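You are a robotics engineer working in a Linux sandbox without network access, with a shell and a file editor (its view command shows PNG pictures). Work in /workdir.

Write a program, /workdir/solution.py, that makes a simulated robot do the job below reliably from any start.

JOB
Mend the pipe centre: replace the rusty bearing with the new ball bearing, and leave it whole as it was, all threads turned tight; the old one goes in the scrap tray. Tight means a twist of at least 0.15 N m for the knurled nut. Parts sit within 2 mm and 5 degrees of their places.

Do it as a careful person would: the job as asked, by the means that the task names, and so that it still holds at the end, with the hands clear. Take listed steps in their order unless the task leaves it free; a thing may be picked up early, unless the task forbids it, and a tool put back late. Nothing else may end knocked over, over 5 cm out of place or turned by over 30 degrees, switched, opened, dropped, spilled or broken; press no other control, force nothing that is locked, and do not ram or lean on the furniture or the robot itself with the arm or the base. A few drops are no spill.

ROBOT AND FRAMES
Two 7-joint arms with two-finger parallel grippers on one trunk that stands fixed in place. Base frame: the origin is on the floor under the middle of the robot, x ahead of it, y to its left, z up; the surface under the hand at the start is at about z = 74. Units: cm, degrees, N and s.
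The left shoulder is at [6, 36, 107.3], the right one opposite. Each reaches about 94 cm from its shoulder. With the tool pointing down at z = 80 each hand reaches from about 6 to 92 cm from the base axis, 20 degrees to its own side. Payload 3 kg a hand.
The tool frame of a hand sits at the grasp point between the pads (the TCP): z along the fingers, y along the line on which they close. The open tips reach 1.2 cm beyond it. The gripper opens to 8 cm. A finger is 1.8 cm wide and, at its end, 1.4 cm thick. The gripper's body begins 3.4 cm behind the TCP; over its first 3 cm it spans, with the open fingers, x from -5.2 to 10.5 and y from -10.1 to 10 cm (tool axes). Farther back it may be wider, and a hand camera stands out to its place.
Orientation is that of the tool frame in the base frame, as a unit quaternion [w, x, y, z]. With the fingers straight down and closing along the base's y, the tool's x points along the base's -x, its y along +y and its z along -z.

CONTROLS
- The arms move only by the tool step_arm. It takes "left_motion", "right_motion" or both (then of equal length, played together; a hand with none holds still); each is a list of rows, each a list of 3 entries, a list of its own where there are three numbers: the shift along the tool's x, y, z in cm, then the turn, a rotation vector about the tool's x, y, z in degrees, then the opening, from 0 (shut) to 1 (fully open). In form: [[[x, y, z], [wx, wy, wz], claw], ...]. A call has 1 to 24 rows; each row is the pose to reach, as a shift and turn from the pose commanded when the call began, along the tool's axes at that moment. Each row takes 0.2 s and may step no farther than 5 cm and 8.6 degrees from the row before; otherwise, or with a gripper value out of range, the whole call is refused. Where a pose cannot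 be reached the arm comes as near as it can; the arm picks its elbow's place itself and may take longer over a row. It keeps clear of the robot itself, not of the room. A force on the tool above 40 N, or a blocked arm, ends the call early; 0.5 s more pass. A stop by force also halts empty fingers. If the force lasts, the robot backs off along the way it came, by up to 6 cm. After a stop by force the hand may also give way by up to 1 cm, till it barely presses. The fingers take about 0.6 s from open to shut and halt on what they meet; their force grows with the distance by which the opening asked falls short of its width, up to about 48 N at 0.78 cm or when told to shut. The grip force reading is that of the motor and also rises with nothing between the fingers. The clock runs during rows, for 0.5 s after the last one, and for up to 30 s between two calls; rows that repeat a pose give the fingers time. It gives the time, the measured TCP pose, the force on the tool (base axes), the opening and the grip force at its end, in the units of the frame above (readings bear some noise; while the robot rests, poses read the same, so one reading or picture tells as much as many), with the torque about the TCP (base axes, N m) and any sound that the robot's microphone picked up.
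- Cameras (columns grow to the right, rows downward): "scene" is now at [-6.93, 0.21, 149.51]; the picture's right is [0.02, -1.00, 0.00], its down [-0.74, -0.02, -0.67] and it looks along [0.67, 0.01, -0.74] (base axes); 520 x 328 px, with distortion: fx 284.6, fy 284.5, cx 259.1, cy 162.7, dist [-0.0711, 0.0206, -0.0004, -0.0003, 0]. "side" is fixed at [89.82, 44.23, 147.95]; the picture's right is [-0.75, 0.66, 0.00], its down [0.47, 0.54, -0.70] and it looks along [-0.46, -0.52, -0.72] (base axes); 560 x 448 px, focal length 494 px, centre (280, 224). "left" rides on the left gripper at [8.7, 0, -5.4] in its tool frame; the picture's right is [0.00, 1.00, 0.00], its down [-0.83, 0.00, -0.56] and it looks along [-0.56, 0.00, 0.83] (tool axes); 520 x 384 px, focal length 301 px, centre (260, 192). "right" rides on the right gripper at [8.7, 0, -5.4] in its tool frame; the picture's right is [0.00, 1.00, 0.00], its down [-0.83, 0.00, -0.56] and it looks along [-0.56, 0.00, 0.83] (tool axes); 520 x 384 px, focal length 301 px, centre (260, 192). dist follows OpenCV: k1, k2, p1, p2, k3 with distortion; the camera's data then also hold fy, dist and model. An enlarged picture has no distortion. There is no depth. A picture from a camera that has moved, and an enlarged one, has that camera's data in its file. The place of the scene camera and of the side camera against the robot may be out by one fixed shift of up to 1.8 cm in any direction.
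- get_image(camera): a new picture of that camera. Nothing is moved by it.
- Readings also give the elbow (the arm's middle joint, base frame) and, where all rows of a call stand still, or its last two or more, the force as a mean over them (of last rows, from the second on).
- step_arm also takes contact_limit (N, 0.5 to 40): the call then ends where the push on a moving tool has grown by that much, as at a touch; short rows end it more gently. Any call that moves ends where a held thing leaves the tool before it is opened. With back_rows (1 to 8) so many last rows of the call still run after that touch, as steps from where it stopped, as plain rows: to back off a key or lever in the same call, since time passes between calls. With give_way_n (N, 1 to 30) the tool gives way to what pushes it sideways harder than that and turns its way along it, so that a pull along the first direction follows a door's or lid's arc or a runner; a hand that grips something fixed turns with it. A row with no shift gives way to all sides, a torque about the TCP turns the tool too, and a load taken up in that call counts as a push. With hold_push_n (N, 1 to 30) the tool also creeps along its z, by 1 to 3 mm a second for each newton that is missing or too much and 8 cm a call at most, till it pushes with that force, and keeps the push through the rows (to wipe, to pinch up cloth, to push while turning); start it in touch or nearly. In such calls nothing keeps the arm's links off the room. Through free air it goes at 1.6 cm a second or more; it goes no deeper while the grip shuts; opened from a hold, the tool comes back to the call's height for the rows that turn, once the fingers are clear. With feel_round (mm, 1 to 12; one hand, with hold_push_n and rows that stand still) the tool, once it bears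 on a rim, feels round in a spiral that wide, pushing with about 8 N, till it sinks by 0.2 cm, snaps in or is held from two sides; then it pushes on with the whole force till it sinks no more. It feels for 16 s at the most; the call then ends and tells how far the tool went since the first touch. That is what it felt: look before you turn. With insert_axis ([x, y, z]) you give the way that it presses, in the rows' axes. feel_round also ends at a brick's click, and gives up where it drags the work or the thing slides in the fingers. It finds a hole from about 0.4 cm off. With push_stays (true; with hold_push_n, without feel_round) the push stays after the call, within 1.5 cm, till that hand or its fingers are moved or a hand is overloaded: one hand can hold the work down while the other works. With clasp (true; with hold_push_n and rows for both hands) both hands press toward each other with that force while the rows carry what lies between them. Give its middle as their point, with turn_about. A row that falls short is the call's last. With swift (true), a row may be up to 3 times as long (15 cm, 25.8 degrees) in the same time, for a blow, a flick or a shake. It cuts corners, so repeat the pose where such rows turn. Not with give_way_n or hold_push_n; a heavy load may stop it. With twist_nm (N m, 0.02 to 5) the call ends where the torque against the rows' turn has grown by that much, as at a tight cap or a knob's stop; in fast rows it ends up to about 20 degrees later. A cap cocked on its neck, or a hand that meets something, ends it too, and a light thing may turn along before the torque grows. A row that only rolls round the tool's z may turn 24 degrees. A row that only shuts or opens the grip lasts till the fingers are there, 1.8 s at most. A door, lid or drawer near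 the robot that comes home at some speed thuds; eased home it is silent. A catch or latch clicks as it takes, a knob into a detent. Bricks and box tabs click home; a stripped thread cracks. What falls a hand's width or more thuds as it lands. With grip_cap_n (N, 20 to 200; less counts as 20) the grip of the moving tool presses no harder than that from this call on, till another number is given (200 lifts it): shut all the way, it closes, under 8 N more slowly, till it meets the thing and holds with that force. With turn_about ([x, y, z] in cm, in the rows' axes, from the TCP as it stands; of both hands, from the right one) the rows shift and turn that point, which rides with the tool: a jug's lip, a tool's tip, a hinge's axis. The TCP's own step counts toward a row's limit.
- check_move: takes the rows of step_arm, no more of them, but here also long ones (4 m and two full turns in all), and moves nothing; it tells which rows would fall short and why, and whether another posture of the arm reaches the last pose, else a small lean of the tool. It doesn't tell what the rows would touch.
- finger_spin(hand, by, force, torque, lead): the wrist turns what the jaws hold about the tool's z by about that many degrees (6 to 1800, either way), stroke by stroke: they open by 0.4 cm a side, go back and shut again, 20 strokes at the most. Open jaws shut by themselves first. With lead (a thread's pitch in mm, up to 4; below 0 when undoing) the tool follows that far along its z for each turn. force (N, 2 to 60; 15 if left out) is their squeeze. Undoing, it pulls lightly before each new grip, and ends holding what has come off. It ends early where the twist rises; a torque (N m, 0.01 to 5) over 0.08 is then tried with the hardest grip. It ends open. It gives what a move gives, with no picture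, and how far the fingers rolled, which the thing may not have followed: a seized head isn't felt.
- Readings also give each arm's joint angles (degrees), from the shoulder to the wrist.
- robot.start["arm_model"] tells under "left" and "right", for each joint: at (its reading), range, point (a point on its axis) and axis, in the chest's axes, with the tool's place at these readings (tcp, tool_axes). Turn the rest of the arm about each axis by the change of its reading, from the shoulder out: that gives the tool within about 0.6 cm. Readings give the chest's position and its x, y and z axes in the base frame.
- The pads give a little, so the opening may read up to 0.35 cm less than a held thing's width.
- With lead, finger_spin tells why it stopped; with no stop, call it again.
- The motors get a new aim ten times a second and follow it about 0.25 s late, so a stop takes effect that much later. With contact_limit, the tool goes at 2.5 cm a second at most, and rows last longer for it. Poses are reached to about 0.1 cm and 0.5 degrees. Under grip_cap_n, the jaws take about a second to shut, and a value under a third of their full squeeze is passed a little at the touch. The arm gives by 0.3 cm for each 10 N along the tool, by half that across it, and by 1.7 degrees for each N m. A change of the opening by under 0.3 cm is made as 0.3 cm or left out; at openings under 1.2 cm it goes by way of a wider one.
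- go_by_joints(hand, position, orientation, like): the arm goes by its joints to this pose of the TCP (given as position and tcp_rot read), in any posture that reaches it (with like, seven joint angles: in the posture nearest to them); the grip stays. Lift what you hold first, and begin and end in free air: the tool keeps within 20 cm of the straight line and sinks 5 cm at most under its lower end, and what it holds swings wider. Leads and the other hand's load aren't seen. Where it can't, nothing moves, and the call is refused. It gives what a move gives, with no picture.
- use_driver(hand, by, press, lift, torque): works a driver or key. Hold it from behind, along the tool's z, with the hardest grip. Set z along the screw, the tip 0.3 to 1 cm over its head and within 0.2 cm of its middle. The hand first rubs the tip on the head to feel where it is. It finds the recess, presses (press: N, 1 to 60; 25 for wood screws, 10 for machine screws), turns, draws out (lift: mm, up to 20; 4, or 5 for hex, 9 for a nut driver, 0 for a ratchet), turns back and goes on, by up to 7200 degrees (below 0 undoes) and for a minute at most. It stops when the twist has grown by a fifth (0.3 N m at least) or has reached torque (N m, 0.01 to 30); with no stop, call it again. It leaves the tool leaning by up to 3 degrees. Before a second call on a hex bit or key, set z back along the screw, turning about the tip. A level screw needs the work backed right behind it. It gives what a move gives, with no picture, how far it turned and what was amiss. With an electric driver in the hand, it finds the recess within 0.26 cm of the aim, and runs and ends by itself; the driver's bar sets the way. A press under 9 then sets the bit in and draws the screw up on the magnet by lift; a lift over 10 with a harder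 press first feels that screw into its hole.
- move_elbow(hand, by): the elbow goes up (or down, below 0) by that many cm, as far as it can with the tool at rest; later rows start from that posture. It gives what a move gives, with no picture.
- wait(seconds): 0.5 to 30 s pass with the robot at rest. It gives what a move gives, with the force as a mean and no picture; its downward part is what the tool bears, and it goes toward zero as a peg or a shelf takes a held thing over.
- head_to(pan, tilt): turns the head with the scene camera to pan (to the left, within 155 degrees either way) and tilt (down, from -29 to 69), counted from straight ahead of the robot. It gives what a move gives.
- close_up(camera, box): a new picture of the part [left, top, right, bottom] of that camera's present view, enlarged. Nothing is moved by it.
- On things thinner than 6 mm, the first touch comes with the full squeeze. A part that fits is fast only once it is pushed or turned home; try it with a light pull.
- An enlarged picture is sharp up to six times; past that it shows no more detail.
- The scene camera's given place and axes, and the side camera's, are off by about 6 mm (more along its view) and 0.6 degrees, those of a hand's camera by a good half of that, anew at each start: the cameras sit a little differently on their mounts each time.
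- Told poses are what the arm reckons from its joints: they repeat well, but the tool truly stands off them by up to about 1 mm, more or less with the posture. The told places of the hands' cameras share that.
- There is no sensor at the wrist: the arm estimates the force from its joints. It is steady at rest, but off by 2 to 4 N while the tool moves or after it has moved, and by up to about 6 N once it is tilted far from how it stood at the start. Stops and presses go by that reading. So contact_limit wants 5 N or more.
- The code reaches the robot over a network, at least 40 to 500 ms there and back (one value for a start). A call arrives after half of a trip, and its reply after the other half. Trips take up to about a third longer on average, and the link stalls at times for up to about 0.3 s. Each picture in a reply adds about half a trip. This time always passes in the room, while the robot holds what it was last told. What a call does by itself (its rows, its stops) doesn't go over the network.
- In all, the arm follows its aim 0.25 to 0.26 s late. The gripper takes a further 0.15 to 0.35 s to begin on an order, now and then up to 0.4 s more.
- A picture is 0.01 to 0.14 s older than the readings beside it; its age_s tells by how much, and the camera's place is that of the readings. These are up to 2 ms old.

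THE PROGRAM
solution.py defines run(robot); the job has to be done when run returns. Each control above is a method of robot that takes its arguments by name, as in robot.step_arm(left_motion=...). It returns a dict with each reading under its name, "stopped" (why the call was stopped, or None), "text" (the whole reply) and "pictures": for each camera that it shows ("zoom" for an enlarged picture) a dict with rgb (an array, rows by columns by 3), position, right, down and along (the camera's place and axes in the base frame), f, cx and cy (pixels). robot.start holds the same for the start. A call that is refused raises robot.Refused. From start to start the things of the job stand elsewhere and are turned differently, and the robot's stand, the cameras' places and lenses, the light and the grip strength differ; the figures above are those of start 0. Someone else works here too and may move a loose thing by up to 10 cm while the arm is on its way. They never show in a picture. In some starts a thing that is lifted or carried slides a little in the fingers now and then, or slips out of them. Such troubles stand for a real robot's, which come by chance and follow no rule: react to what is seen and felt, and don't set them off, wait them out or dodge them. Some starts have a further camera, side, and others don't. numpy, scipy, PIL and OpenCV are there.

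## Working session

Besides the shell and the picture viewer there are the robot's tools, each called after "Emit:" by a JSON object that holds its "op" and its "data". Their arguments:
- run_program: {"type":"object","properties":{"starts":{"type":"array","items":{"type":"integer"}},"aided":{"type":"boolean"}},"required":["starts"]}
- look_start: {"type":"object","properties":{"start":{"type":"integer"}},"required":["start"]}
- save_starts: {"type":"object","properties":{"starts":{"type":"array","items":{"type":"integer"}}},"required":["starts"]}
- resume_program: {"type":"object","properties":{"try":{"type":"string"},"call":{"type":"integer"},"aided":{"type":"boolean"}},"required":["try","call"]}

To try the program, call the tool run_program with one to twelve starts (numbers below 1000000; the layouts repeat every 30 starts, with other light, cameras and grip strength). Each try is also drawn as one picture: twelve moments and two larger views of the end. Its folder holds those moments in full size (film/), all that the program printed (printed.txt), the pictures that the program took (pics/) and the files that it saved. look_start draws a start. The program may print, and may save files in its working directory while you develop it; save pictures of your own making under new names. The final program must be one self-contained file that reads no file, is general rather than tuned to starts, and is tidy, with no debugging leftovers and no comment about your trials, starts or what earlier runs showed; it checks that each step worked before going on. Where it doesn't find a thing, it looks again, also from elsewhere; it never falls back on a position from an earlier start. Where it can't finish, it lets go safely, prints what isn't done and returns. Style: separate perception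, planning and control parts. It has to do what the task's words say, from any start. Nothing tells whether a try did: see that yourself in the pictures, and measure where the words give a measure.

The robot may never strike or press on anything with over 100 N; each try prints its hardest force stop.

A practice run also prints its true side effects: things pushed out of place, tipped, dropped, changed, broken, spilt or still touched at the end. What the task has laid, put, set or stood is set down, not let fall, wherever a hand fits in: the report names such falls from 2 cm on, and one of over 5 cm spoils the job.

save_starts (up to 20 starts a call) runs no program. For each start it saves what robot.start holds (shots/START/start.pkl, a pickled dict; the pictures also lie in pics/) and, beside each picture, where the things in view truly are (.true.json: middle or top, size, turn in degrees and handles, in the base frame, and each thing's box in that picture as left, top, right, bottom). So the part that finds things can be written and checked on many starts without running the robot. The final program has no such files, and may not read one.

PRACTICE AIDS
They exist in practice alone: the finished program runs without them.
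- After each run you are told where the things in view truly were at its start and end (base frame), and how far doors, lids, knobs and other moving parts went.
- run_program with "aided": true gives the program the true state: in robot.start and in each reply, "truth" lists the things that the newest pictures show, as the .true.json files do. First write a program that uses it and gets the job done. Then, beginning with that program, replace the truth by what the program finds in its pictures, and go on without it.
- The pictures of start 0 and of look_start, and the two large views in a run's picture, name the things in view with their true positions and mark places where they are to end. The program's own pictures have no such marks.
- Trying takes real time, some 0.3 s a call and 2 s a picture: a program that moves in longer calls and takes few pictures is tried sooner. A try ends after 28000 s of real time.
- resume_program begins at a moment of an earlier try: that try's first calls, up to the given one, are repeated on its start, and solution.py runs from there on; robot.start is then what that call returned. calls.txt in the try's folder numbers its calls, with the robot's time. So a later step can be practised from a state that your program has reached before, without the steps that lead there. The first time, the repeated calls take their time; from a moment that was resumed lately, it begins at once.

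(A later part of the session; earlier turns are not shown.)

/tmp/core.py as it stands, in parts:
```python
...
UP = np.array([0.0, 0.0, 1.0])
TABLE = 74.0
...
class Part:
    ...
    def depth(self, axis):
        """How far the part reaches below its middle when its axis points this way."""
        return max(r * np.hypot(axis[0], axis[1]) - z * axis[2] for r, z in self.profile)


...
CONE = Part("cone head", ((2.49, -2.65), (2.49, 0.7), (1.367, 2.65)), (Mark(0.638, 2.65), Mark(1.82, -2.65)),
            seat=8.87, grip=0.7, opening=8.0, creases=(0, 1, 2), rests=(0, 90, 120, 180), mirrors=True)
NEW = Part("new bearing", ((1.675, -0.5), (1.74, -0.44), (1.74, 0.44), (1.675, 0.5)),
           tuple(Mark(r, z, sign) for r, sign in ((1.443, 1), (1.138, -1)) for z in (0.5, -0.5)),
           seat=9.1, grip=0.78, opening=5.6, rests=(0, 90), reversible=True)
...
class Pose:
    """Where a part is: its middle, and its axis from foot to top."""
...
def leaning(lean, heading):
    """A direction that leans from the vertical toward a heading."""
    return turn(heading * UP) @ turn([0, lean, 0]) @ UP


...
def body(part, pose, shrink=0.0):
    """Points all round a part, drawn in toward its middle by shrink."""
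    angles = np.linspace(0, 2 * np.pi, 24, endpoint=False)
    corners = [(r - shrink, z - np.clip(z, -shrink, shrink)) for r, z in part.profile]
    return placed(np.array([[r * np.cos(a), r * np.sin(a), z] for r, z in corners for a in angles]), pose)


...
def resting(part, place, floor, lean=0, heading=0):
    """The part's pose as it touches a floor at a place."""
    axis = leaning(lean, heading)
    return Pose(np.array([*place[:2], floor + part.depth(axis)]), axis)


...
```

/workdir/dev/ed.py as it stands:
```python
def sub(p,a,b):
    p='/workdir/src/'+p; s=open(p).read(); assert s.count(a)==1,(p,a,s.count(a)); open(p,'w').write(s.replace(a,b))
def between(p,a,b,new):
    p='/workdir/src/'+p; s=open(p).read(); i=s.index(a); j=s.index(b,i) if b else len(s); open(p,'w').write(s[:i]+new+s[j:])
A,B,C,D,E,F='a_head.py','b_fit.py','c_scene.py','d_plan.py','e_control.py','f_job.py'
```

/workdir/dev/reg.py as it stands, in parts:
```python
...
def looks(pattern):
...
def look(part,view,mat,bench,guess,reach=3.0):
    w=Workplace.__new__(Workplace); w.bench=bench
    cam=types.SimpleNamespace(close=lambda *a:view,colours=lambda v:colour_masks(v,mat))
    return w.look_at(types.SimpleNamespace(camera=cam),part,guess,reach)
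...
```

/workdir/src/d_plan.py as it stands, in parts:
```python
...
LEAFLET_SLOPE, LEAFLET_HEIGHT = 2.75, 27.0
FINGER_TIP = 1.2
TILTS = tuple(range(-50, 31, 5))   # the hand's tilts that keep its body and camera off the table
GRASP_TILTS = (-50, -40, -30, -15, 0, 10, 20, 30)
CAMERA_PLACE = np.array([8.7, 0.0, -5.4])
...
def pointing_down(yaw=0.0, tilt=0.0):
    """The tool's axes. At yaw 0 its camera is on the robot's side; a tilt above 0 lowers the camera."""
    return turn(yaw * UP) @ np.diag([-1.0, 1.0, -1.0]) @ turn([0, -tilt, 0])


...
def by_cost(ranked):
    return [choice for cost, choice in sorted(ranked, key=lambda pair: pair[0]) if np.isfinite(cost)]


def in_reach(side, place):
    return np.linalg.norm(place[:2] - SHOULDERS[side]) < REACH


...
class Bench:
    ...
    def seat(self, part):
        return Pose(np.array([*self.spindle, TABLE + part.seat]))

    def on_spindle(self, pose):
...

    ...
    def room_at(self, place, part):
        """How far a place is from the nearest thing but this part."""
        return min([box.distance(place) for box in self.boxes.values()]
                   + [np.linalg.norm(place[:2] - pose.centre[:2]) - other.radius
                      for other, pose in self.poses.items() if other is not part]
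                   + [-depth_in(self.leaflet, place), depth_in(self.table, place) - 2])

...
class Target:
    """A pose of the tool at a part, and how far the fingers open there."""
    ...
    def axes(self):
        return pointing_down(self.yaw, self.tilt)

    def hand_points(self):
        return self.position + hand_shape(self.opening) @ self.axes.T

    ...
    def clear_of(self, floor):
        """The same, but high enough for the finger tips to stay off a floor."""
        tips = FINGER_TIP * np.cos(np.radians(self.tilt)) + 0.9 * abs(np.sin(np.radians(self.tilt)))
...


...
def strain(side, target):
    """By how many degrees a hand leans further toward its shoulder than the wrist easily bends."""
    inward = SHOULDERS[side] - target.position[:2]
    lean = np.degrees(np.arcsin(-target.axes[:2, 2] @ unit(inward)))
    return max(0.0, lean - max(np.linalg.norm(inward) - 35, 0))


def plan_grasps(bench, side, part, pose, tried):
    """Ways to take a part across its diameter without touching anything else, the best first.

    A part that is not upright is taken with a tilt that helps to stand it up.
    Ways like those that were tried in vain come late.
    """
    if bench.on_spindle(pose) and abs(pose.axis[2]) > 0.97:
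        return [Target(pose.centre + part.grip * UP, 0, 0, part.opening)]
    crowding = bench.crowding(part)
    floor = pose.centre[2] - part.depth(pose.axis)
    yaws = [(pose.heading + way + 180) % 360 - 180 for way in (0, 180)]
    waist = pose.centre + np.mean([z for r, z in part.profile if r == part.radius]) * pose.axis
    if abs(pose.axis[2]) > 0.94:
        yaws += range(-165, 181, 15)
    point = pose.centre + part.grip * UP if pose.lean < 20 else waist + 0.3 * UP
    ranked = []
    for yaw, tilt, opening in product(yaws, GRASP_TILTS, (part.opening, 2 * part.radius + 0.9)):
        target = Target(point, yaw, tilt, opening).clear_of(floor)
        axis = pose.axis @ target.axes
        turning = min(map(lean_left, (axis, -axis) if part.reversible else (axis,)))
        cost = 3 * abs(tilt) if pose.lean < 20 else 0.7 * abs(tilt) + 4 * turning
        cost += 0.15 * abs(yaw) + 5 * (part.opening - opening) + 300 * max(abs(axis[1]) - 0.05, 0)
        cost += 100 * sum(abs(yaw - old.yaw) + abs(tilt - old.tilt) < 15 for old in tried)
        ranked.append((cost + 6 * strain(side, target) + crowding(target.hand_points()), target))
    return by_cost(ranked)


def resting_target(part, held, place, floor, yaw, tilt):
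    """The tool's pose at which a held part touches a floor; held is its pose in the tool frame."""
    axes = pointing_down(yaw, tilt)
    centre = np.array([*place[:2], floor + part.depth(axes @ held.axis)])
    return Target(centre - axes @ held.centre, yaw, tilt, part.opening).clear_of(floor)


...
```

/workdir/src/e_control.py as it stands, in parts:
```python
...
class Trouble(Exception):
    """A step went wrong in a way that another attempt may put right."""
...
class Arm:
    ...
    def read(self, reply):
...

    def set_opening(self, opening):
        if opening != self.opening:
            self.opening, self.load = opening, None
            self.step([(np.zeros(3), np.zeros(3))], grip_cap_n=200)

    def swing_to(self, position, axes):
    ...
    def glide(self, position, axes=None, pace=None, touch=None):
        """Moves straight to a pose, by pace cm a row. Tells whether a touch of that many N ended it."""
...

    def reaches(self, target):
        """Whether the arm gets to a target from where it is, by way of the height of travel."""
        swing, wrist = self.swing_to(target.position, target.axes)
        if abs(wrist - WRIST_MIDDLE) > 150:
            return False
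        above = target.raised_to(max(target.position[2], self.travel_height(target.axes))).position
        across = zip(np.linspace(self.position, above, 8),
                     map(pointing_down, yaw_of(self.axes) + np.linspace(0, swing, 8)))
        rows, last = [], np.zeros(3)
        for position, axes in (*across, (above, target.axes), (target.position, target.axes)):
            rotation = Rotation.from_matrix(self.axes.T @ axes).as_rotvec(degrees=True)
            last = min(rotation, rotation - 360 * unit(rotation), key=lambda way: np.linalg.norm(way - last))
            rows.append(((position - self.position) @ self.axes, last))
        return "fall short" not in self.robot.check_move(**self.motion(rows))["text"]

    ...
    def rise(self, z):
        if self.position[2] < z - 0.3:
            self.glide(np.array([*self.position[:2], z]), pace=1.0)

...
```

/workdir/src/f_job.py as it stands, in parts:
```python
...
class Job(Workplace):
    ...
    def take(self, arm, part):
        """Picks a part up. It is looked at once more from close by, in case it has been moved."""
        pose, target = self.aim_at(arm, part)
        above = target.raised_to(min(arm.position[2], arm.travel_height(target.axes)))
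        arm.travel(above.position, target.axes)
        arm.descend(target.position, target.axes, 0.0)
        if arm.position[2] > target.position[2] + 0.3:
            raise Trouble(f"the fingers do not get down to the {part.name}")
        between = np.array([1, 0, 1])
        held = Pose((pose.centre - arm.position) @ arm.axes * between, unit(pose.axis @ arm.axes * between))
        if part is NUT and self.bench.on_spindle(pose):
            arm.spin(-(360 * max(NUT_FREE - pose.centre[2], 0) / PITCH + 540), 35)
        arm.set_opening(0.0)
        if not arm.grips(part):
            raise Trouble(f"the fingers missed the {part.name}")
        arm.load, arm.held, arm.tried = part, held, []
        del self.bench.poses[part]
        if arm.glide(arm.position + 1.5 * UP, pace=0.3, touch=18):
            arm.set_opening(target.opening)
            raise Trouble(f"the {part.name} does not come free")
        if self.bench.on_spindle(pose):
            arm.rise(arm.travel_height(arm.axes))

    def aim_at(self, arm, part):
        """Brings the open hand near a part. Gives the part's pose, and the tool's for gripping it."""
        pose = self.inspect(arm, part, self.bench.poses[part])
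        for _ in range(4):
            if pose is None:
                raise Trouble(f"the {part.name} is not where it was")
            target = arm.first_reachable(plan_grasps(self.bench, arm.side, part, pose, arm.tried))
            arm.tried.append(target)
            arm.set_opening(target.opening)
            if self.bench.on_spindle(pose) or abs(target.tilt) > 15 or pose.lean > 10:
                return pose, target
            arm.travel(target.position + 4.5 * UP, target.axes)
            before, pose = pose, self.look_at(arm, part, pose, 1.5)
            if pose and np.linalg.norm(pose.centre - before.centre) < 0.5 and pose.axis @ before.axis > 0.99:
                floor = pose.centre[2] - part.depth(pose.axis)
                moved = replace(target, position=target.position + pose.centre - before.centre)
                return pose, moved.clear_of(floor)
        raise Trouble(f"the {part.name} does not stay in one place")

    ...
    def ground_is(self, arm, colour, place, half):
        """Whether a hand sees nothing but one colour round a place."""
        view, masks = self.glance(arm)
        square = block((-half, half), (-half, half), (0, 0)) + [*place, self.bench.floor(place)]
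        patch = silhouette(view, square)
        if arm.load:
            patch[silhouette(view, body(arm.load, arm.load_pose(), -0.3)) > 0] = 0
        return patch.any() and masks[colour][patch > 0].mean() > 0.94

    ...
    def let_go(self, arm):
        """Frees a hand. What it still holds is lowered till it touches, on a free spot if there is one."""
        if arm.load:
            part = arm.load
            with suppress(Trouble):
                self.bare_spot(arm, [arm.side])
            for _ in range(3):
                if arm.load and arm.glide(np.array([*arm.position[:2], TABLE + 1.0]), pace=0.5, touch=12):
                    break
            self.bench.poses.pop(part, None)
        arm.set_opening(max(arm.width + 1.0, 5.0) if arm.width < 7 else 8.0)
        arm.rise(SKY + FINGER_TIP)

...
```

View /tmp/m.png

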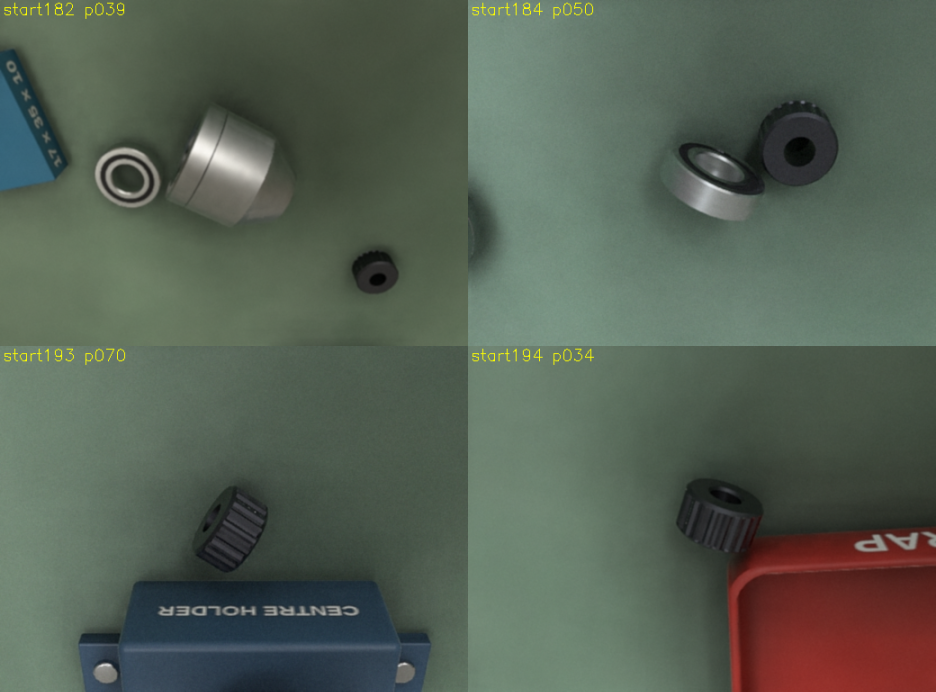

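```bash
cd /workdir; python3 - <<'E'
exec(open('dev/ed.py').read())
between(D,'def plan_grasps','def resting_target','''def across_diameter(pose, target):
    return abs(pose.axis @ target.axes[:, 1]) < 0.35


def plan_grasps(bench, side, part, pose, tried):
    """Ways to take a part without touching anything else, the best first.

    A part that is not upright is taken with a tilt that helps to stand it up. Ways like those
    that were tried in vain come late, and so do mere pinches that are not across its diameter.
    """
    if bench.on_spindle(pose) and abs(pose.axis[2]) > 0.97:
        return [Target(pose.centre + part.grip * UP, 0, 0, part.opening)]
    crowding = bench.crowding(part)
    floor = pose.centre[2] - part.depth(pose.axis)
    yaws = [(pose.heading + way + 180) % 360 - 180 for way in (0, 180)] + list(range(-165, 181, 15))
    waist = pose.centre + np.mean([z for r, z in part.profile if r == part.radius]) * pose.axis
    point = pose.centre + part.grip * UP if pose.lean < 20 else waist + 0.3 * UP
    ranked = []
    for yaw, tilt, play in product(yaws, GRASP_TILTS, (2.1, 0.9)):
        width = 2 * np.abs((body(part, pose) - point) @ pointing_down(yaw)[:, 1]).max()
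        target = Target(point, yaw, tilt, min(float(width) + play, 8.0)).clear_of(floor)
        axis = pose.axis @ target.axes
        turning = min(map(lean_left, (axis, -axis) if part.reversible else (axis,)))
        cost = 3 * abs(tilt) if pose.lean < 20 else 0.7 * abs(tilt) + 4 * turning
        if not across_diameter(pose, target):
            cost = 500 + abs(tilt) - 300 * abs(axis[1])
        cost += 0.15 * abs(yaw) - 5 * play + 300 * max(abs(axis[1]) - 0.05, 0)
        cost += 100 * sum(abs(yaw - old.yaw) + abs(tilt - old.tilt) < 15 for old in tried)
        ranked.append((cost + 6 * strain(side, target) + crowding(target.hand_points()), target))
    return by_cost(ranked)


def plan_shift(bench, side, part, pose, target):
    """A short, level move that takes a pinched and slightly lifted part to where it has the most room."""
    skyline = bench.skyline(part, 0.0)
    points = np.vstack([target.hand_points(), body(part, pose, shrink=0.3)]) + SHIFT_LIFT * UP
    steps = [length * leaning(90, heading) for length in (4, 9) for heading in range(0, 360, 20)]
    free = [step for step in steps if in_reach(side, pose.centre + step)
            and all(np.all(points[:, 2] > skyline(points + way)) for way in np.linspace(0, step, 10)[1:])]
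    return max(free, key=lambda step: bench.room_at(pose.centre + step, part), default=np.zeros(3))


''')
sub(D,"FINGER_TIP = 1.2\n","FINGER_TIP = 1.2\nSHIFT_LIFT = 3.0         # enough for a part to pass over the tray's rim\n")
sub(E,'''    def set_opening(self, opening):
        if opening != self.opening:
            self.opening, self.load = opening, None
            self.step([(np.zeros(3), np.zeros(3))], grip_cap_n=200)
''','''    def set_opening(self, opening, force=200):
        if opening != self.opening:
            self.opening, self.load = opening, None
            self.step([(np.zeros(3), np.zeros(3))], grip_cap_n=force)
''')
sub(E,'''    def reaches(self, target):''','''    def touch_down(self):
        """Goes straight down till the hand, or what it holds, rests on something."""
        for _ in range(3):
            if self.glide(np.array([*self.position[:2], TABLE + 1.0]), pace=0.5, touch=12):
                break

    def reaches(self, target):''')
sub(F,'''            for _ in range(3):
                if arm.load and arm.glide(np.array([*arm.position[:2], TABLE + 1.0]), pace=0.5, touch=12):
                    break
''','''            if arm.load:
                arm.touch_down()
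''')
sub(F,'''        between = np.array([1, 0, 1])
''','''        if not across_diameter(pose, target):
            self.shift(arm, part, target)
            raise Trouble(f"the {part.name} lay hemmed in and had to be moved")
        between = np.array([1, 0, 1])
''')
sub(F,'''    def aim_at(self, arm, part):''','''    def shift(self, arm, part, target):
        """Pinches the part between the fingers lightly, and puts it down a little way off in the open."""
        pose = self.bench.poses[part]
        step = plan_shift(self.bench, arm.side, part, pose, target)
        arm.set_opening(0.0, force=20)
        del self.bench.poses[part]
        arm.rise(arm.position[2] + SHIFT_LIFT)
        arm.glide(arm.position + step, pace=0.8)
        arm.touch_down()
        arm.tried = []

    def aim_at(self, arm, part):''')
E
cat > /tmp/t.py <<'E'
import sys; __name__='lib'
exec(open('/workdir/dev/reg.py').read())
for run in ('030_start182','030_start184','030_start193','030_start194','023_start32','023_start40','023_start42'):
    last={}
    for tag,part,view,mat,bench,guess,t in looks(run): last[part]=(tag,view,mat,bench,guess,t); cur=part
    tag,view,mat,bench,guess,t=last[cur]
    pose=look(cur,view,mat,bench,resting(cur,guess,74.0))
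    bench.poses={p:Pose(v[4]) for p,v in last.items() if p is not cur}
    if NEW not in last: bench.poses[NEW]=resting(NEW,bench.boxes['azure'].centre,76.0)
    if CONE not in last: bench.poses[CONE]=bench.seat(CONE)
    t0=time.time(); g=plan_grasps(bench,'right',cur,pose,[])
    print(run,cur.name,pose.centre,round(pose.lean),round(pose.heading),len(g),[(round(x.yaw),x.tilt,round(x.opening,1),across_diameter(pose,x)) for x in g[:3]],round(time.time()-t0,1))
    if g: print('   shift',plan_shift(bench,'right',cur,pose,g[0]))
E
cat src/[a-f]_*.py | awk 'length>110'; python3 /tmp/t.py
```

```text
030_start182 cone head [37.43 -1.84 76.49] 90 63 142 [(0, 0, 8.0, np.False_), (-15, 0, 8.0, np.False_), (-30, 0, 8.0, np.False_)] 1.2
   shift [-9.  0.  0.]
030_start184 new bearing [38.63 -7.69 75.74] 90 -24 127 [(-60, 0, 5.4, np.False_), (-75, 0, 5.0, np.False_), (-90, 0, 4.4, np.False_)] 1.2
   shift [-8.46 -3.08  0.  ]
030_start193 knurled nut [65.86 -5.9  75.3 ] 90 -125 13 [(0, 30, 4.6, np.False_), (0, 30, 3.4, np.False_), (15, 20, 4.8, np.False_)] 1.0
   shift [-9.  0.  0.]
030_start194 knurled nut [48.75  7.61 75.3 ] 90 -17 80 [(180, 0, 4.9, np.True_), (180, 0, 3.7, np.True_), (0, 0, 4.9, np.True_)] 1.1
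   shift [-9.  0.  0.]
023_start32 knurled nut [67.3   5.18 74.7 ] 180 0 142 [(0, -50, 4.7, np.True_), (0, -50, 4.7, np.True_), (-15, -50, 4.7, np.True_)] 1.1
   shift [ 6.89 -5.79  0.  ]
023_start40 new bearing [62.63 -1.31 74.5 ] 0 0 12 [(-180, 30, 5.6, np.True_), (180, 30, 5.6, np.True_), (-180, 20, 5.6, np.True_)] 1.2
   shift [9. 0. 0.]
023_start42 cone head [76.3   2.6  76.49] 90 -112 408 [(68, 30, 7.1, np.True_), (68, 30, 5.9, np.True_), (75, 30, 7.4, np.True_)] 1.2
   shift [ 1.56 -8.86  0.  ]
```

```bash
cd /workdir; ls; ls dev src; wc -l src/*.py; cat dev/build.sh; cat dev/probe.py; ls runs 2>/dev/null | tail -5
```

```text
__pycache__
dev
mont.py
pics
runs
shots
solution.py
src
start0
dev:
build.sh
crop.py
ds.py
e1.py
e2.py
e3.py
e4.py
e5.py
e6.py
e7.py
e8.py
ed.py
lg.sh
lib.py
ov.py
probe.py
probe2.py
probe3.py
reg.py
show.py
t.py
t1.py
t10.py
t11.py
t12.py
t2.py
t3.py
t4.py
t5.py
t6.py
t7.py
t8.py
t9.py
wrap.py

src:
a_head.py
b_fit.py
c_scene.py
d_plan.py
e_control.py
f_job.py
  141 src/a_head.py
  229 src/b_fit.py
  222 src/c_scene.py
  352 src/d_plan.py
  267 src/e_control.py
  489 src/f_job.py
 1700 total
#!/bin/bash
cd /workdir; cat src/[a-f]_*.py > /tmp/core.py
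if [ "$1" = final ]; then cp /tmp/core.py solution.py; else cat /tmp/core.py dev/wrap.py "$@" > solution.py; fi
python3 -m py_compile solution.py && wc -l solution.py

import fcntl as _f
def _mode():
    with open('/tmp/modes.txt','r+') as f:
        _f.flock(f,_f.LOCK_EX); l=f.read().split('\n'); f.seek(0); f.truncate(); f.write('\n'.join(l[1:])); print('MODE',l[0]); return l[0].split()
def _run(robot,_r=_run):
    """provokes drops: 'nut:2:dx,dy,dz,tilt' lets go of the nut after its 2nd pick, at this offset from the spindle's foot"""
    plan={}
    for w in _mode():
        n,k,v=w.split(':'); plan[n,int(k)]=[float(x) for x in v.split(',')]
    count={}; old=Job.take
    def take(s,arm,part):
        old(s,arm,part)
        n={NUT:'nut',CONE:'cone',NEW:'new',OLD:'old'}[part]; count[n]=count.get(n,0)+1
        if (n,count[n]) in plan:
            dx,dy,dz,tilt=plan[n,count[n]]
            arm.travel(np.array([*(s.bench.spindle+[dx,dy]),TABLE+dz]),pointing_down(0,tilt))
            arm.set_opening(8.0); robot.wait(seconds=1.5); _log('PROVOKED',n)
            raise Trouble(f'(provoked) the {part.name} fell')
    Job.take=take
    _r(robot)
030_start190
030_start192
030_start193
030_start194
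030_start90
```

```bash
cd /workdir; cat src/a_head.py src/d_plan.py
```

```text
"""Mends the pipe centre: swaps its rusty bearing for the new one and closes it again.

Lengths are in cm, angles in degrees, and places in the robot's base frame.
"""
from contextlib import suppress
from dataclasses import dataclass, field, replace
from functools import partial
from itertools import product

import cv2
import numpy as np
from scipy.optimize import least_squares, minimize
from scipy.spatial.transform import Rotation

# ---------------------------------------------------------------------------
# The things of the job
# ---------------------------------------------------------------------------

UP = np.array([0.0, 0.0, 1.0])
TABLE = 74.0


@dataclass(frozen=True)
class Mark:
    """A circle on a face of a part."""
    radius: float
    height: float
    sign: int = 1    # 1 if it is lighter outside, else -1
    half: int = 0    # 1 if only its half nearer to the eye shows, -1 if only the other


@dataclass(frozen=True)
class Part:
    """A turned part. Heights along its axis count from its middle."""
    name: str
    profile: tuple   # corners (radius, height) of its outer shape, from foot to top
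    marks: tuple
    seat: float      # its middle above the table when it is in place on the spindle
    grip: float      # where the tool holds it, above its middle
    opening: float   # how far the fingers open round it
    colour: str = "grey"
    creases: tuple = ()   # those corners that also show against the part itself
    outside: int = 0      # 1 if all around it is lighter, 0 if that may be either way
    rests: tuple = (0, 90, 180)   # the leans at which it lies still on a level floor
    reversible: bool = False
    mirrors: bool = False   # whether it is polished, and so takes on the colours round it

    @property
    def radius(self):
        return max(r for r, _ in self.profile)

    @property
    def half(self):
        return self.profile[-1][1]

    def depth(self, axis):
        """How far the part reaches below its middle when its axis points this way."""
        return max(r * np.hypot(axis[0], axis[1]) - z * axis[2] for r, z in self.profile)


# The nut takes the thread only with its countersunk face down.
NUT = Part("knurled nut", ((1.19, -0.7), (1.297, -0.59), (1.297, 0.59), (1.19, 0.7)),
           (Mark(0.526, 0.7), Mark(0.62, -0.7, half=1), Mark(0.526, -0.6, half=-1)),
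           seat=12.28, grip=0.65, opening=4.6, outside=1)
CONE = Part("cone head", ((2.49, -2.65), (2.49, 0.7), (1.367, 2.65)), (Mark(0.638, 2.65), Mark(1.82, -2.65)),
            seat=8.87, grip=0.7, opening=8.0, creases=(0, 1, 2), rests=(0, 90, 120, 180), mirrors=True)
NEW = Part("new bearing", ((1.675, -0.5), (1.74, -0.44), (1.74, 0.44), (1.675, 0.5)),
           tuple(Mark(r, z, sign) for r, sign in ((1.443, 1), (1.138, -1)) for z in (0.5, -0.5)),
           seat=9.1, grip=0.78, opening=5.6, rests=(0, 90), reversible=True)
OLD = replace(NEW, name="rusty bearing", colour="rust")


@dataclass
class Pose:
    """Where a part is: its middle, and its axis from foot to top."""
    centre: np.ndarray
    axis: np.ndarray = field(default_factory=UP.copy)
    quality: float = 0.0

    @property
    def lean(self):
        return float(np.degrees(np.arccos(np.clip(self.axis[2], -1, 1))))

    @property
    def heading(self):
        return float(np.degrees(np.arctan2(self.axis[1], self.axis[0])))

    @property
    def overturned(self):
        return replace(self, axis=-self.axis)


@dataclass
class Box:
    """The holder, the tray or the carton, standing on the table."""
    colour: str
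    size: tuple
    floor: float     # how high above the table a part lies on it or in it
    centre: np.ndarray = None
    yaw: float = 0.0

    def points(self, local):
        """Places given from the middle of the box's foot, in the base frame."""
        return np.asarray(local, float) @ turn(self.yaw * UP).T + [*self.centre, TABLE]

    def corners(self):
        return self.points(np.array([[x, y, z] for x in (-0.5, 0.5) for y in (-0.5, 0.5)
                                     for z in (0, 1)]) * self.size)

    def distance(self, place):
        """How far a place lies outside the box's footprint; below 0 inside it."""
        local = (np.asarray(place)[..., :2] - self.centre) @ turn(self.yaw * UP)[:2, :2]
        return np.max(np.abs(local) - np.array(self.size[:2]) / 2, axis=-1)


HOLDER = Box("navy", (7.0, 9.0, 4.3), 4.3)
TRAY = Box("red", (11.0, 14.0, 2.8), 0.4)
CARTON = Box("azure", (6.0, 6.0, 2.0), 2.0)
FLOORS = (TABLE, TABLE + TRAY.floor, TABLE + CARTON.floor, TABLE + HOLDER.floor)


def unit(v):
    return v / np.maximum(np.linalg.norm(v, axis=-1, keepdims=True), 1e-9)


def turn(vector):
    """The rotation matrix of a rotation vector in degrees."""
    return Rotation.from_rotvec(np.asarray(vector, float), degrees=True).as_matrix()


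def leaning(lean, heading):
    """A direction that leans from the vertical toward a heading."""
    return turn(heading * UP) @ turn([0, lean, 0]) @ UP


def frame_round(axis):
    """Three axes, as columns, of which the last is the given one."""
    first = unit(np.cross([0.0, 1.0, 0.0] if abs(axis[1]) < 0.8 else [1.0, 0.0, 0.0], axis))
    return np.column_stack([first, np.cross(axis, first), axis])


# ---------------------------------------------------------------------------
# Planning: where things are, and how a hand gets at them
# ---------------------------------------------------------------------------

STUD_TIP = TABLE + 12.6
STUD_RADIUS = 0.85
NUT_FREE = TABLE + 13.2  # the nut's middle where its thread begins
SKY = TABLE + 14.7       # hands and their loads travel above this height
PITCH = 0.15
LEAFLET_SLOPE, LEAFLET_HEIGHT = 2.75, 27.0
FINGER_TIP = 1.2
SHIFT_LIFT = 3.0         # enough for a part to pass over the tray's rim
TILTS = tuple(range(-50, 31, 5))   # the hand's tilts that keep its body and camera off the table
GRASP_TILTS = (-50, -40, -30, -15, 0, 10, 20, 30)
CAMERA_PLACE = np.array([8.7, 0.0, -5.4])
SHOULDERS = {"left": np.array([6.0, 36.0]), "right": np.array([6.0, -36.0])}
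REACH = 78.5             # from a shoulder, with the tool pointing down near the table
CELL, MAP_CORNER, MAP_SHAPE = 0.25, np.array([0.0, -80.0]), (640, 480)


def pointing_down(yaw=0.0, tilt=0.0):
    """The tool's axes. At yaw 0 its camera is on the robot's side; a tilt above 0 lowers the camera."""
    return turn(yaw * UP) @ np.diag([-1.0, 1.0, -1.0]) @ turn([0, -tilt, 0])


def yaw_of(axes):
    return float(np.degrees(np.arctan2(-axes[0, 1], axes[1, 1])))


def angle_between(axes, other):
    return float(np.degrees(Rotation.from_matrix(axes.T @ other).magnitude()))


def block(xs, ys, zs):
    """Points all through a block, given by its spans."""
    spans = [np.linspace(a, b, int(abs(b - a) / 0.7) + 2) for a, b in (xs, ys, zs)]
    return np.stack(np.meshgrid(*spans), axis=-1).reshape(-1, 3)


def hand_shape(opening):
    """Points of a hand in its tool frame."""
    inner = opening / 2
    finger = np.vstack([block((-0.9, 0.9), (inner, inner + 1.4), (FINGER_TIP, -1.0)),
                        block((-1.1, 1.1), (inner + 0.3, inner + 2.2), (-1.0, -2.0)),
                        block((-1.2, 1.2), (inner + 0.3, inner + 3.0), (-2.0, -3.4))])
    housing = [block((back, 3.4), (-10.2, 10.2), (z, z))
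               for back, z in ((-3.6, -3.2), (-5.2, -4.5), (-5.2, -7.0), (-5.2, -10.0))]
    wrist = [block((-6.0, 6.0), (-6.0, 6.0), (z, z)) for z in (-11.0, -16.0, -22.0)]
    camera = block((7.0, 10.5), (-2.2, 2.2), (-4.4, -9.0))
    return np.vstack([finger, finger * [1, -1, 1], *housing, *wrist, camera])


def by_cost(ranked):
    return [choice for cost, choice in sorted(ranked, key=lambda pair: pair[0]) if np.isfinite(cost)]


def in_reach(side, place):
    return np.linalg.norm(place[:2] - SHOULDERS[side]) < REACH


def toward(side, place, z):
    """The point at height z that is nearest to a place and within an arm's easy reach."""
    offset = place[:2] - SHOULDERS[side]
    length = np.clip(np.linalg.norm(offset), 33.0, REACH - 0.15 * max(z - 90, 0))
    return np.array([*(SHOULDERS[side] + length * unit(offset)), z])


class Bench:
    """What is known of the table and of the things on it."""

    def __init__(self, table, leaflet, holder):
        self.table, self.leaflet = table, leaflet
        self.boxes = {HOLDER.colour: holder}
        self.poses = {}

    @property
    def spindle(self):
        return self.boxes[HOLDER.colour].centre

    def seat(self, part):
        return Pose(np.array([*self.spindle, TABLE + part.seat]))

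    def on_spindle(self, pose):
        return np.linalg.norm(pose.centre[:2] - self.spindle) < 1.4

    def along_spindle(self, part):
        """The poses that a part may have between its seat and the spindle's tip."""
        return [Pose(np.array([*self.spindle, z]))
                for z in np.arange(TABLE + part.seat, STUD_TIP + part.half + 0.2, 0.2)]

    def open_ground(self, place):
        return depth_in(self.table, place) > 0 > depth_in(self.leaflet, place)

    def floor(self, place):
        return TABLE + max([box.floor for box in self.boxes.values() if box.distance(place) < 0], default=0)

    def floors(self, place, doubt=2.0):
        """The surfaces that may lie under a place that is only roughly known."""
        if not self.open_ground(place):
            return set()
        levels = {TABLE + box.floor for box in self.boxes.values() if box.distance(place) < doubt}
        covered = any(box.distance(place) < -doubt for box in self.boxes.values())
        return levels if covered else levels | {TABLE}

    def in_tray(self, pose):
        tray = self.boxes.get(TRAY.colour)
        return tray is not None and tray.distance(pose.centre) < -1.5 and pose.centre[2] < TABLE + 2.5

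    def nearness_to_tray(self, place, wanted):
        """By how much a place is nearer to the tray than wanted."""
        tray = self.boxes.get(TRAY.colour)
        return max(0.0, wanted - tray.distance(place)) if tray else 0.0

    def fixture_height(self, places):
        """How high the holder, its lugs and the bare spindle stand above the table at these places."""
        holder = self.boxes[HOLDER.colour]
        lugs = replace(holder, size=(3.0, 13.8, 1.2))
        from_axis = np.linalg.norm(places[..., :2] - self.spindle, axis=-1)
        return np.max([box.size[2] * (box.distance(places) < 0) for box in (holder, lugs)]
                      + [(OLD.seat - OLD.half) * (from_axis < OLD.radius),
                         (STUD_TIP - TABLE) * (from_axis < STUD_RADIUS)], axis=0)

    def possible(self, part, pose):
        """Whether a part could rest in this pose."""
        if self.on_spindle(pose):
            return TABLE + part.seat - 0.5 < pose.centre[2] < STUD_TIP + part.half + 0.6
        core = body(part, pose, shrink=0.7)
        foot = pose.centre[2] - part.depth(pose.axis)
        return (np.all(core[:, 2] > TABLE - 0.3 + self.fixture_height(core))
                and foot < max(self.floors(pose.centre, part.radius + 2), default=0) + 0.8)

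    def known_bodies(self, without):
        """Points round each of the things that might be taken for a part."""
        axis = Pose(np.array([*self.spindle, TABLE + HOLDER.floor]))
        spindle = [body(OLD, axis), body(OLD, self.seat(OLD)), [[*self.spindle, STUD_TIP + 0.5]]]
        leaflet = np.column_stack([self.leaflet, np.full(len(self.leaflet), TABLE)])
        return ([np.vstack(spindle), np.vstack([leaflet, leaflet - [0.7, 0, 0]])]
                + [body(part, pose, -0.2) for part, pose in self.poses.items() if part is not without])

    def heights(self, without):
        """A map of how high everything but one part stands."""
        x, y = np.meshgrid(*(MAP_CORNER[k] + CELL * np.arange(MAP_SHAPE[1 - k]) for k in (0, 1)))
        places = np.dstack([x, y])
        behind = cv2.fillConvexPoly(np.zeros(MAP_SHAPE, np.uint8),
                                    np.round((self.leaflet - MAP_CORNER) / CELL).astype(np.int32), 1)
        layers = [self.fixture_height(places),
                  np.minimum(np.cumsum(behind, axis=1) * behind * CELL * LEAFLET_SLOPE, LEAFLET_HEIGHT)]
        for box in self.boxes.values():
            distance = box.distance(places)
            layers.append(np.where(distance < -0.8, box.floor, box.size[2]) * (distance < 0))
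        for part, pose in self.poses.items():
            if part is not without:
                radius = part.radius if pose.lean < 10 else np.hypot(part.radius, part.half)
                top = pose.centre[2] + part.depth(-pose.axis) - TABLE
                layers.append(top * (np.linalg.norm(places - pose.centre[:2], axis=2) < radius))
        return (TABLE + np.max(layers, axis=0)).astype(np.float32)

    def skyline(self, without, margin):
        """A function that tells how high things stand within a margin of some points."""
        size = 2 * round(margin / CELL) + 1
        grown = cv2.dilate(self.heights(without), cv2.getStructuringElement(cv2.MORPH_ELLIPSE, (size, size)))

        def height_at(points):
            cells = np.round((points[:, :2] - MAP_CORNER) / CELL).astype(int)
            column, row = np.clip(cells, 0, np.array(MAP_SHAPE[::-1]) - 1).T
            return grown[row, column]

        return height_at

    def crowding(self, without):
        """A function that tells how tight it is for some points: 0 if free, infinite if they touch."""
        skylines = [(self.skyline(without, margin), cost)
                    for margin, cost in ((0.25, np.inf), (0.75, 60.0), (1.75, 25.0))]
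        return lambda points: next(
            (cost for skyline, cost in skylines if np.any(points[:, 2] < skyline(points))), 0.0)

    def room_at(self, place, part):
        """How far a place is from the nearest thing but this part."""
        return min([box.distance(place) for box in self.boxes.values()]
                   + [np.linalg.norm(place[:2] - pose.centre[:2]) - other.radius
                      for other, pose in self.poses.items() if other is not part]
                   + [-depth_in(self.leaflet, place), depth_in(self.table, place) - 2])

    def waits_well(self, part, side):
        """Whether a part stands upright on the table, out of the way and within an arm's reach."""
        pose = self.poses[part]
        return pose.lean < 5 and self.room_at(pose.centre, part) > 5 and in_reach(side, pose.centre)

    def free_spots(self, part, sides, wanted):
        """Places on the bare table that these arms reach, the best first: near, with the room wanted."""
        ranked = []
        for place in np.mgrid[-28:-7:2.0, -36:37:2.0].reshape(2, -1).T + self.spindle:
            room = self.room_at(place, part)
            stretch = max(np.linalg.norm(place - SHOULDERS[side]) for side in sides)
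            if room > 6.5 and place[0] > 32 and stretch < REACH - 2:
                cost = np.linalg.norm(place - self.spindle) + self.nearness_to_tray(place, 20)
                ranked.append((cost + 2 * max(0, wanted - room) + 2 * max(0, stretch - (REACH - 15)), place))
        return by_cost(ranked)


@dataclass
class Target:
    """A pose of the tool at a part, and how far the fingers open there."""
    position: np.ndarray
    yaw: float
    tilt: float
    opening: float

    @property
    def axes(self):
        return pointing_down(self.yaw, self.tilt)

    def hand_points(self):
        return self.position + hand_shape(self.opening) @ self.axes.T

    def raised_to(self, z):
        return replace(self, position=np.array([*self.position[:2], z]))

    def clear_of(self, floor):
        """The same, but high enough for the finger tips to stay off a floor."""
        tips = FINGER_TIP * np.cos(np.radians(self.tilt)) + 0.9 * abs(np.sin(np.radians(self.tilt)))
        return self.raised_to(max(self.position[2], floor + tips + 0.15))


def plan_calibration(bench, side):
    """Poses from which a hand's camera sees the nut on the spindle from all round."""
    crowding = bench.crowding(NUT)
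    inward = 1 if side == "right" else -1
    low = SKY + FINGER_TIP
    targets = [Target(toward(side, bench.spindle, z), inward * yaw, 0, 8.0)
               for z, yaw in ((SKY + 7, 0), (low, -75), (low, 180), (low, 90), (low, 0))]
    return [target for target in targets if np.isfinite(crowding(target.hand_points()))]


def plan_looks(bench, part, pose):
    """Poses above a part from which the hand's camera has a free sight of it, the best first."""
    crowding = bench.crowding(part)
    ranked = []
    for yaw in range(-135, 181, 45):
        target = Target(pose.centre, yaw, 0, part.opening).raised_to(SKY + FINGER_TIP)
        sight = np.linspace(pose.centre, target.position + target.axes @ CAMERA_PLACE, 40)
        hidden = not bench.on_spindle(pose) and crowding(sight) > 50
        ranked.append((crowding(target.hand_points()) / 2 + 100 * hidden + 0.3 * abs(yaw), target))
    return by_cost(ranked)


def lean_left(axis):
    """How near to upright a part can be set down that has this axis in the tool frame."""
    lean = np.degrees(np.arctan2(axis[0], -axis[2]))
    return max(0.0, lean + TILTS[0], -lean - TILTS[-1])


def strain(side, target):
    """By how many degrees a hand leans further toward its shoulder than the wrist easily bends."""
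    inward = SHOULDERS[side] - target.position[:2]
    lean = np.degrees(np.arcsin(-target.axes[:2, 2] @ unit(inward)))
    return max(0.0, lean - max(np.linalg.norm(inward) - 35, 0))


def across_diameter(pose, target):
    return abs(pose.axis @ target.axes[:, 1]) < 0.35


def plan_grasps(bench, side, part, pose, tried):
    """Ways to take a part without touching anything else, the best first.

    A part that is not upright is taken with a tilt that helps to stand it up. Ways like those
    that were tried in vain come late, and so do mere pinches that are not across its diameter.
    """
    if bench.on_spindle(pose) and abs(pose.axis[2]) > 0.97:
        return [Target(pose.centre + part.grip * UP, 0, 0, part.opening)]
    crowding = bench.crowding(part)
    floor = pose.centre[2] - part.depth(pose.axis)
    yaws = [(pose.heading + way + 180) % 360 - 180 for way in (0, 180)] + list(range(-165, 181, 15))
    waist = pose.centre + np.mean([z for r, z in part.profile if r == part.radius]) * pose.axis
    point = pose.centre + part.grip * UP if pose.lean < 20 else waist + 0.3 * UP
    ranked = []
    for yaw, tilt, play in product(yaws, GRASP_TILTS, (2.1, 0.9)):
        width = 2 * np.abs((body(part, pose) - point) @ pointing_down(yaw)[:, 1]).max()
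        target = Target(point, yaw, tilt, min(float(width) + play, 8.0)).clear_of(floor)
        axis = pose.axis @ target.axes
        turning = min(map(lean_left, (axis, -axis) if part.reversible else (axis,)))
        cost = 3 * abs(tilt) if pose.lean < 20 else 0.7 * abs(tilt) + 4 * turning
        if not across_diameter(pose, target):
            cost = 500 + abs(tilt) - 300 * abs(axis[1])
        cost += 0.15 * abs(yaw) - 5 * play + 300 * max(abs(axis[1]) - 0.05, 0)
        cost += 100 * sum(abs(yaw - old.yaw) + abs(tilt - old.tilt) < 15 for old in tried)
        ranked.append((cost + 6 * strain(side, target) + crowding(target.hand_points()), target))
    return by_cost(ranked)


def plan_shift(bench, side, part, pose, target):
    """A short, level move that takes a pinched and slightly lifted part to where it has the most room."""
    skyline = bench.skyline(part, 0.0)
    points = np.vstack([target.hand_points(), body(part, pose, shrink=0.3)]) + SHIFT_LIFT * UP
    steps = [length * leaning(90, heading) for length in (4, 9) for heading in range(0, 360, 20)]
    free = [step for step in steps if in_reach(side, pose.centre + step)
            and all(np.all(points[:, 2] > skyline(points + way)) for way in np.linspace(0, step, 10)[1:])]
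    return max(free, key=lambda step: bench.room_at(pose.centre + step, part), default=np.zeros(3))


def resting_target(part, held, place, floor, yaw, tilt):
    """The tool's pose at which a held part touches a floor; held is its pose in the tool frame."""
    axes = pointing_down(yaw, tilt)
    centre = np.array([*place[:2], floor + part.depth(axes @ held.axis)])
    return Target(centre - axes @ held.centre, yaw, tilt, part.opening).clear_of(floor)


def plan_set_downs(bench, side, part, held, place):
    """Ways to set a held part down at a place, the best first.

    It is stood nearly upright, or else laid on its side so that the next grasp can stand it up.
    """
    crowding = bench.crowding(part)
    floor = bench.floor(place)
    ranked = []
    for yaw, tilt in product(range(-150, 181, 30), TILTS):
        target = resting_target(part, held, place, floor, yaw, tilt)
        pose = righted(part, Pose(place, target.axes @ held.axis))
        next_grasp = replace(target, yaw=pose.heading + 180, tilt=TILTS[-1])
        lying = 200 + 8 * abs(pose.lean - 90) + 3 * strain(side, next_grasp)
        cost = 3 * pose.lean if pose.lean < 33 else lying
        cost += abs(tilt) + 0.1 * abs(yaw) + 6 * strain(side, target)
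        ranked.append((cost + crowding(target.hand_points()), target))
    return by_cost(ranked)


def plan_low_way(bench, side, part, held, start, target):
    """Where to bring a held part down, well short of the tray, so that it goes on just above the rim."""
    skyline = bench.skyline(part, 1.75)
    shape = np.vstack([hand_shape(2 * part.radius), body(part, held)]) @ target.axes.T
    low = TABLE + TRAY.size[2] + 0.8 - shape[:, 2].min()
    stations = [start[:2] + step for step in np.mgrid[-16:17:2.0, -16:17:2.0].reshape(2, -1).T]
    ranked = [(np.linalg.norm(station - start[:2]) + 3 * bench.nearness_to_tray(station, 14), station)
              for station in stations if in_reach(side, station)]
    for station in by_cost(ranked):
        way = np.linspace([*station, low], target.raised_to(low).position, 30)
        if all(np.all(low + shape[:, 2] > skyline(place + shape) + 0.7) for place in way):
            return way[0]
    return target.raised_to(low).position


def plan_mounting(bench, part, held):
    """The tool's axes and position at which a held part stands upright in its place on the spindle."""
    axes = pointing_down()
    axis = axes @ held.axis
    if Pose(held.centre, axis).lean > 2.0:
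        axes = turn(np.degrees(np.cross(axis, UP))) @ axes
    centre = np.array([*bench.spindle, NUT_FREE]) if part is NUT else bench.seat(part).centre
    return centre - axes @ held.centre, axes
```

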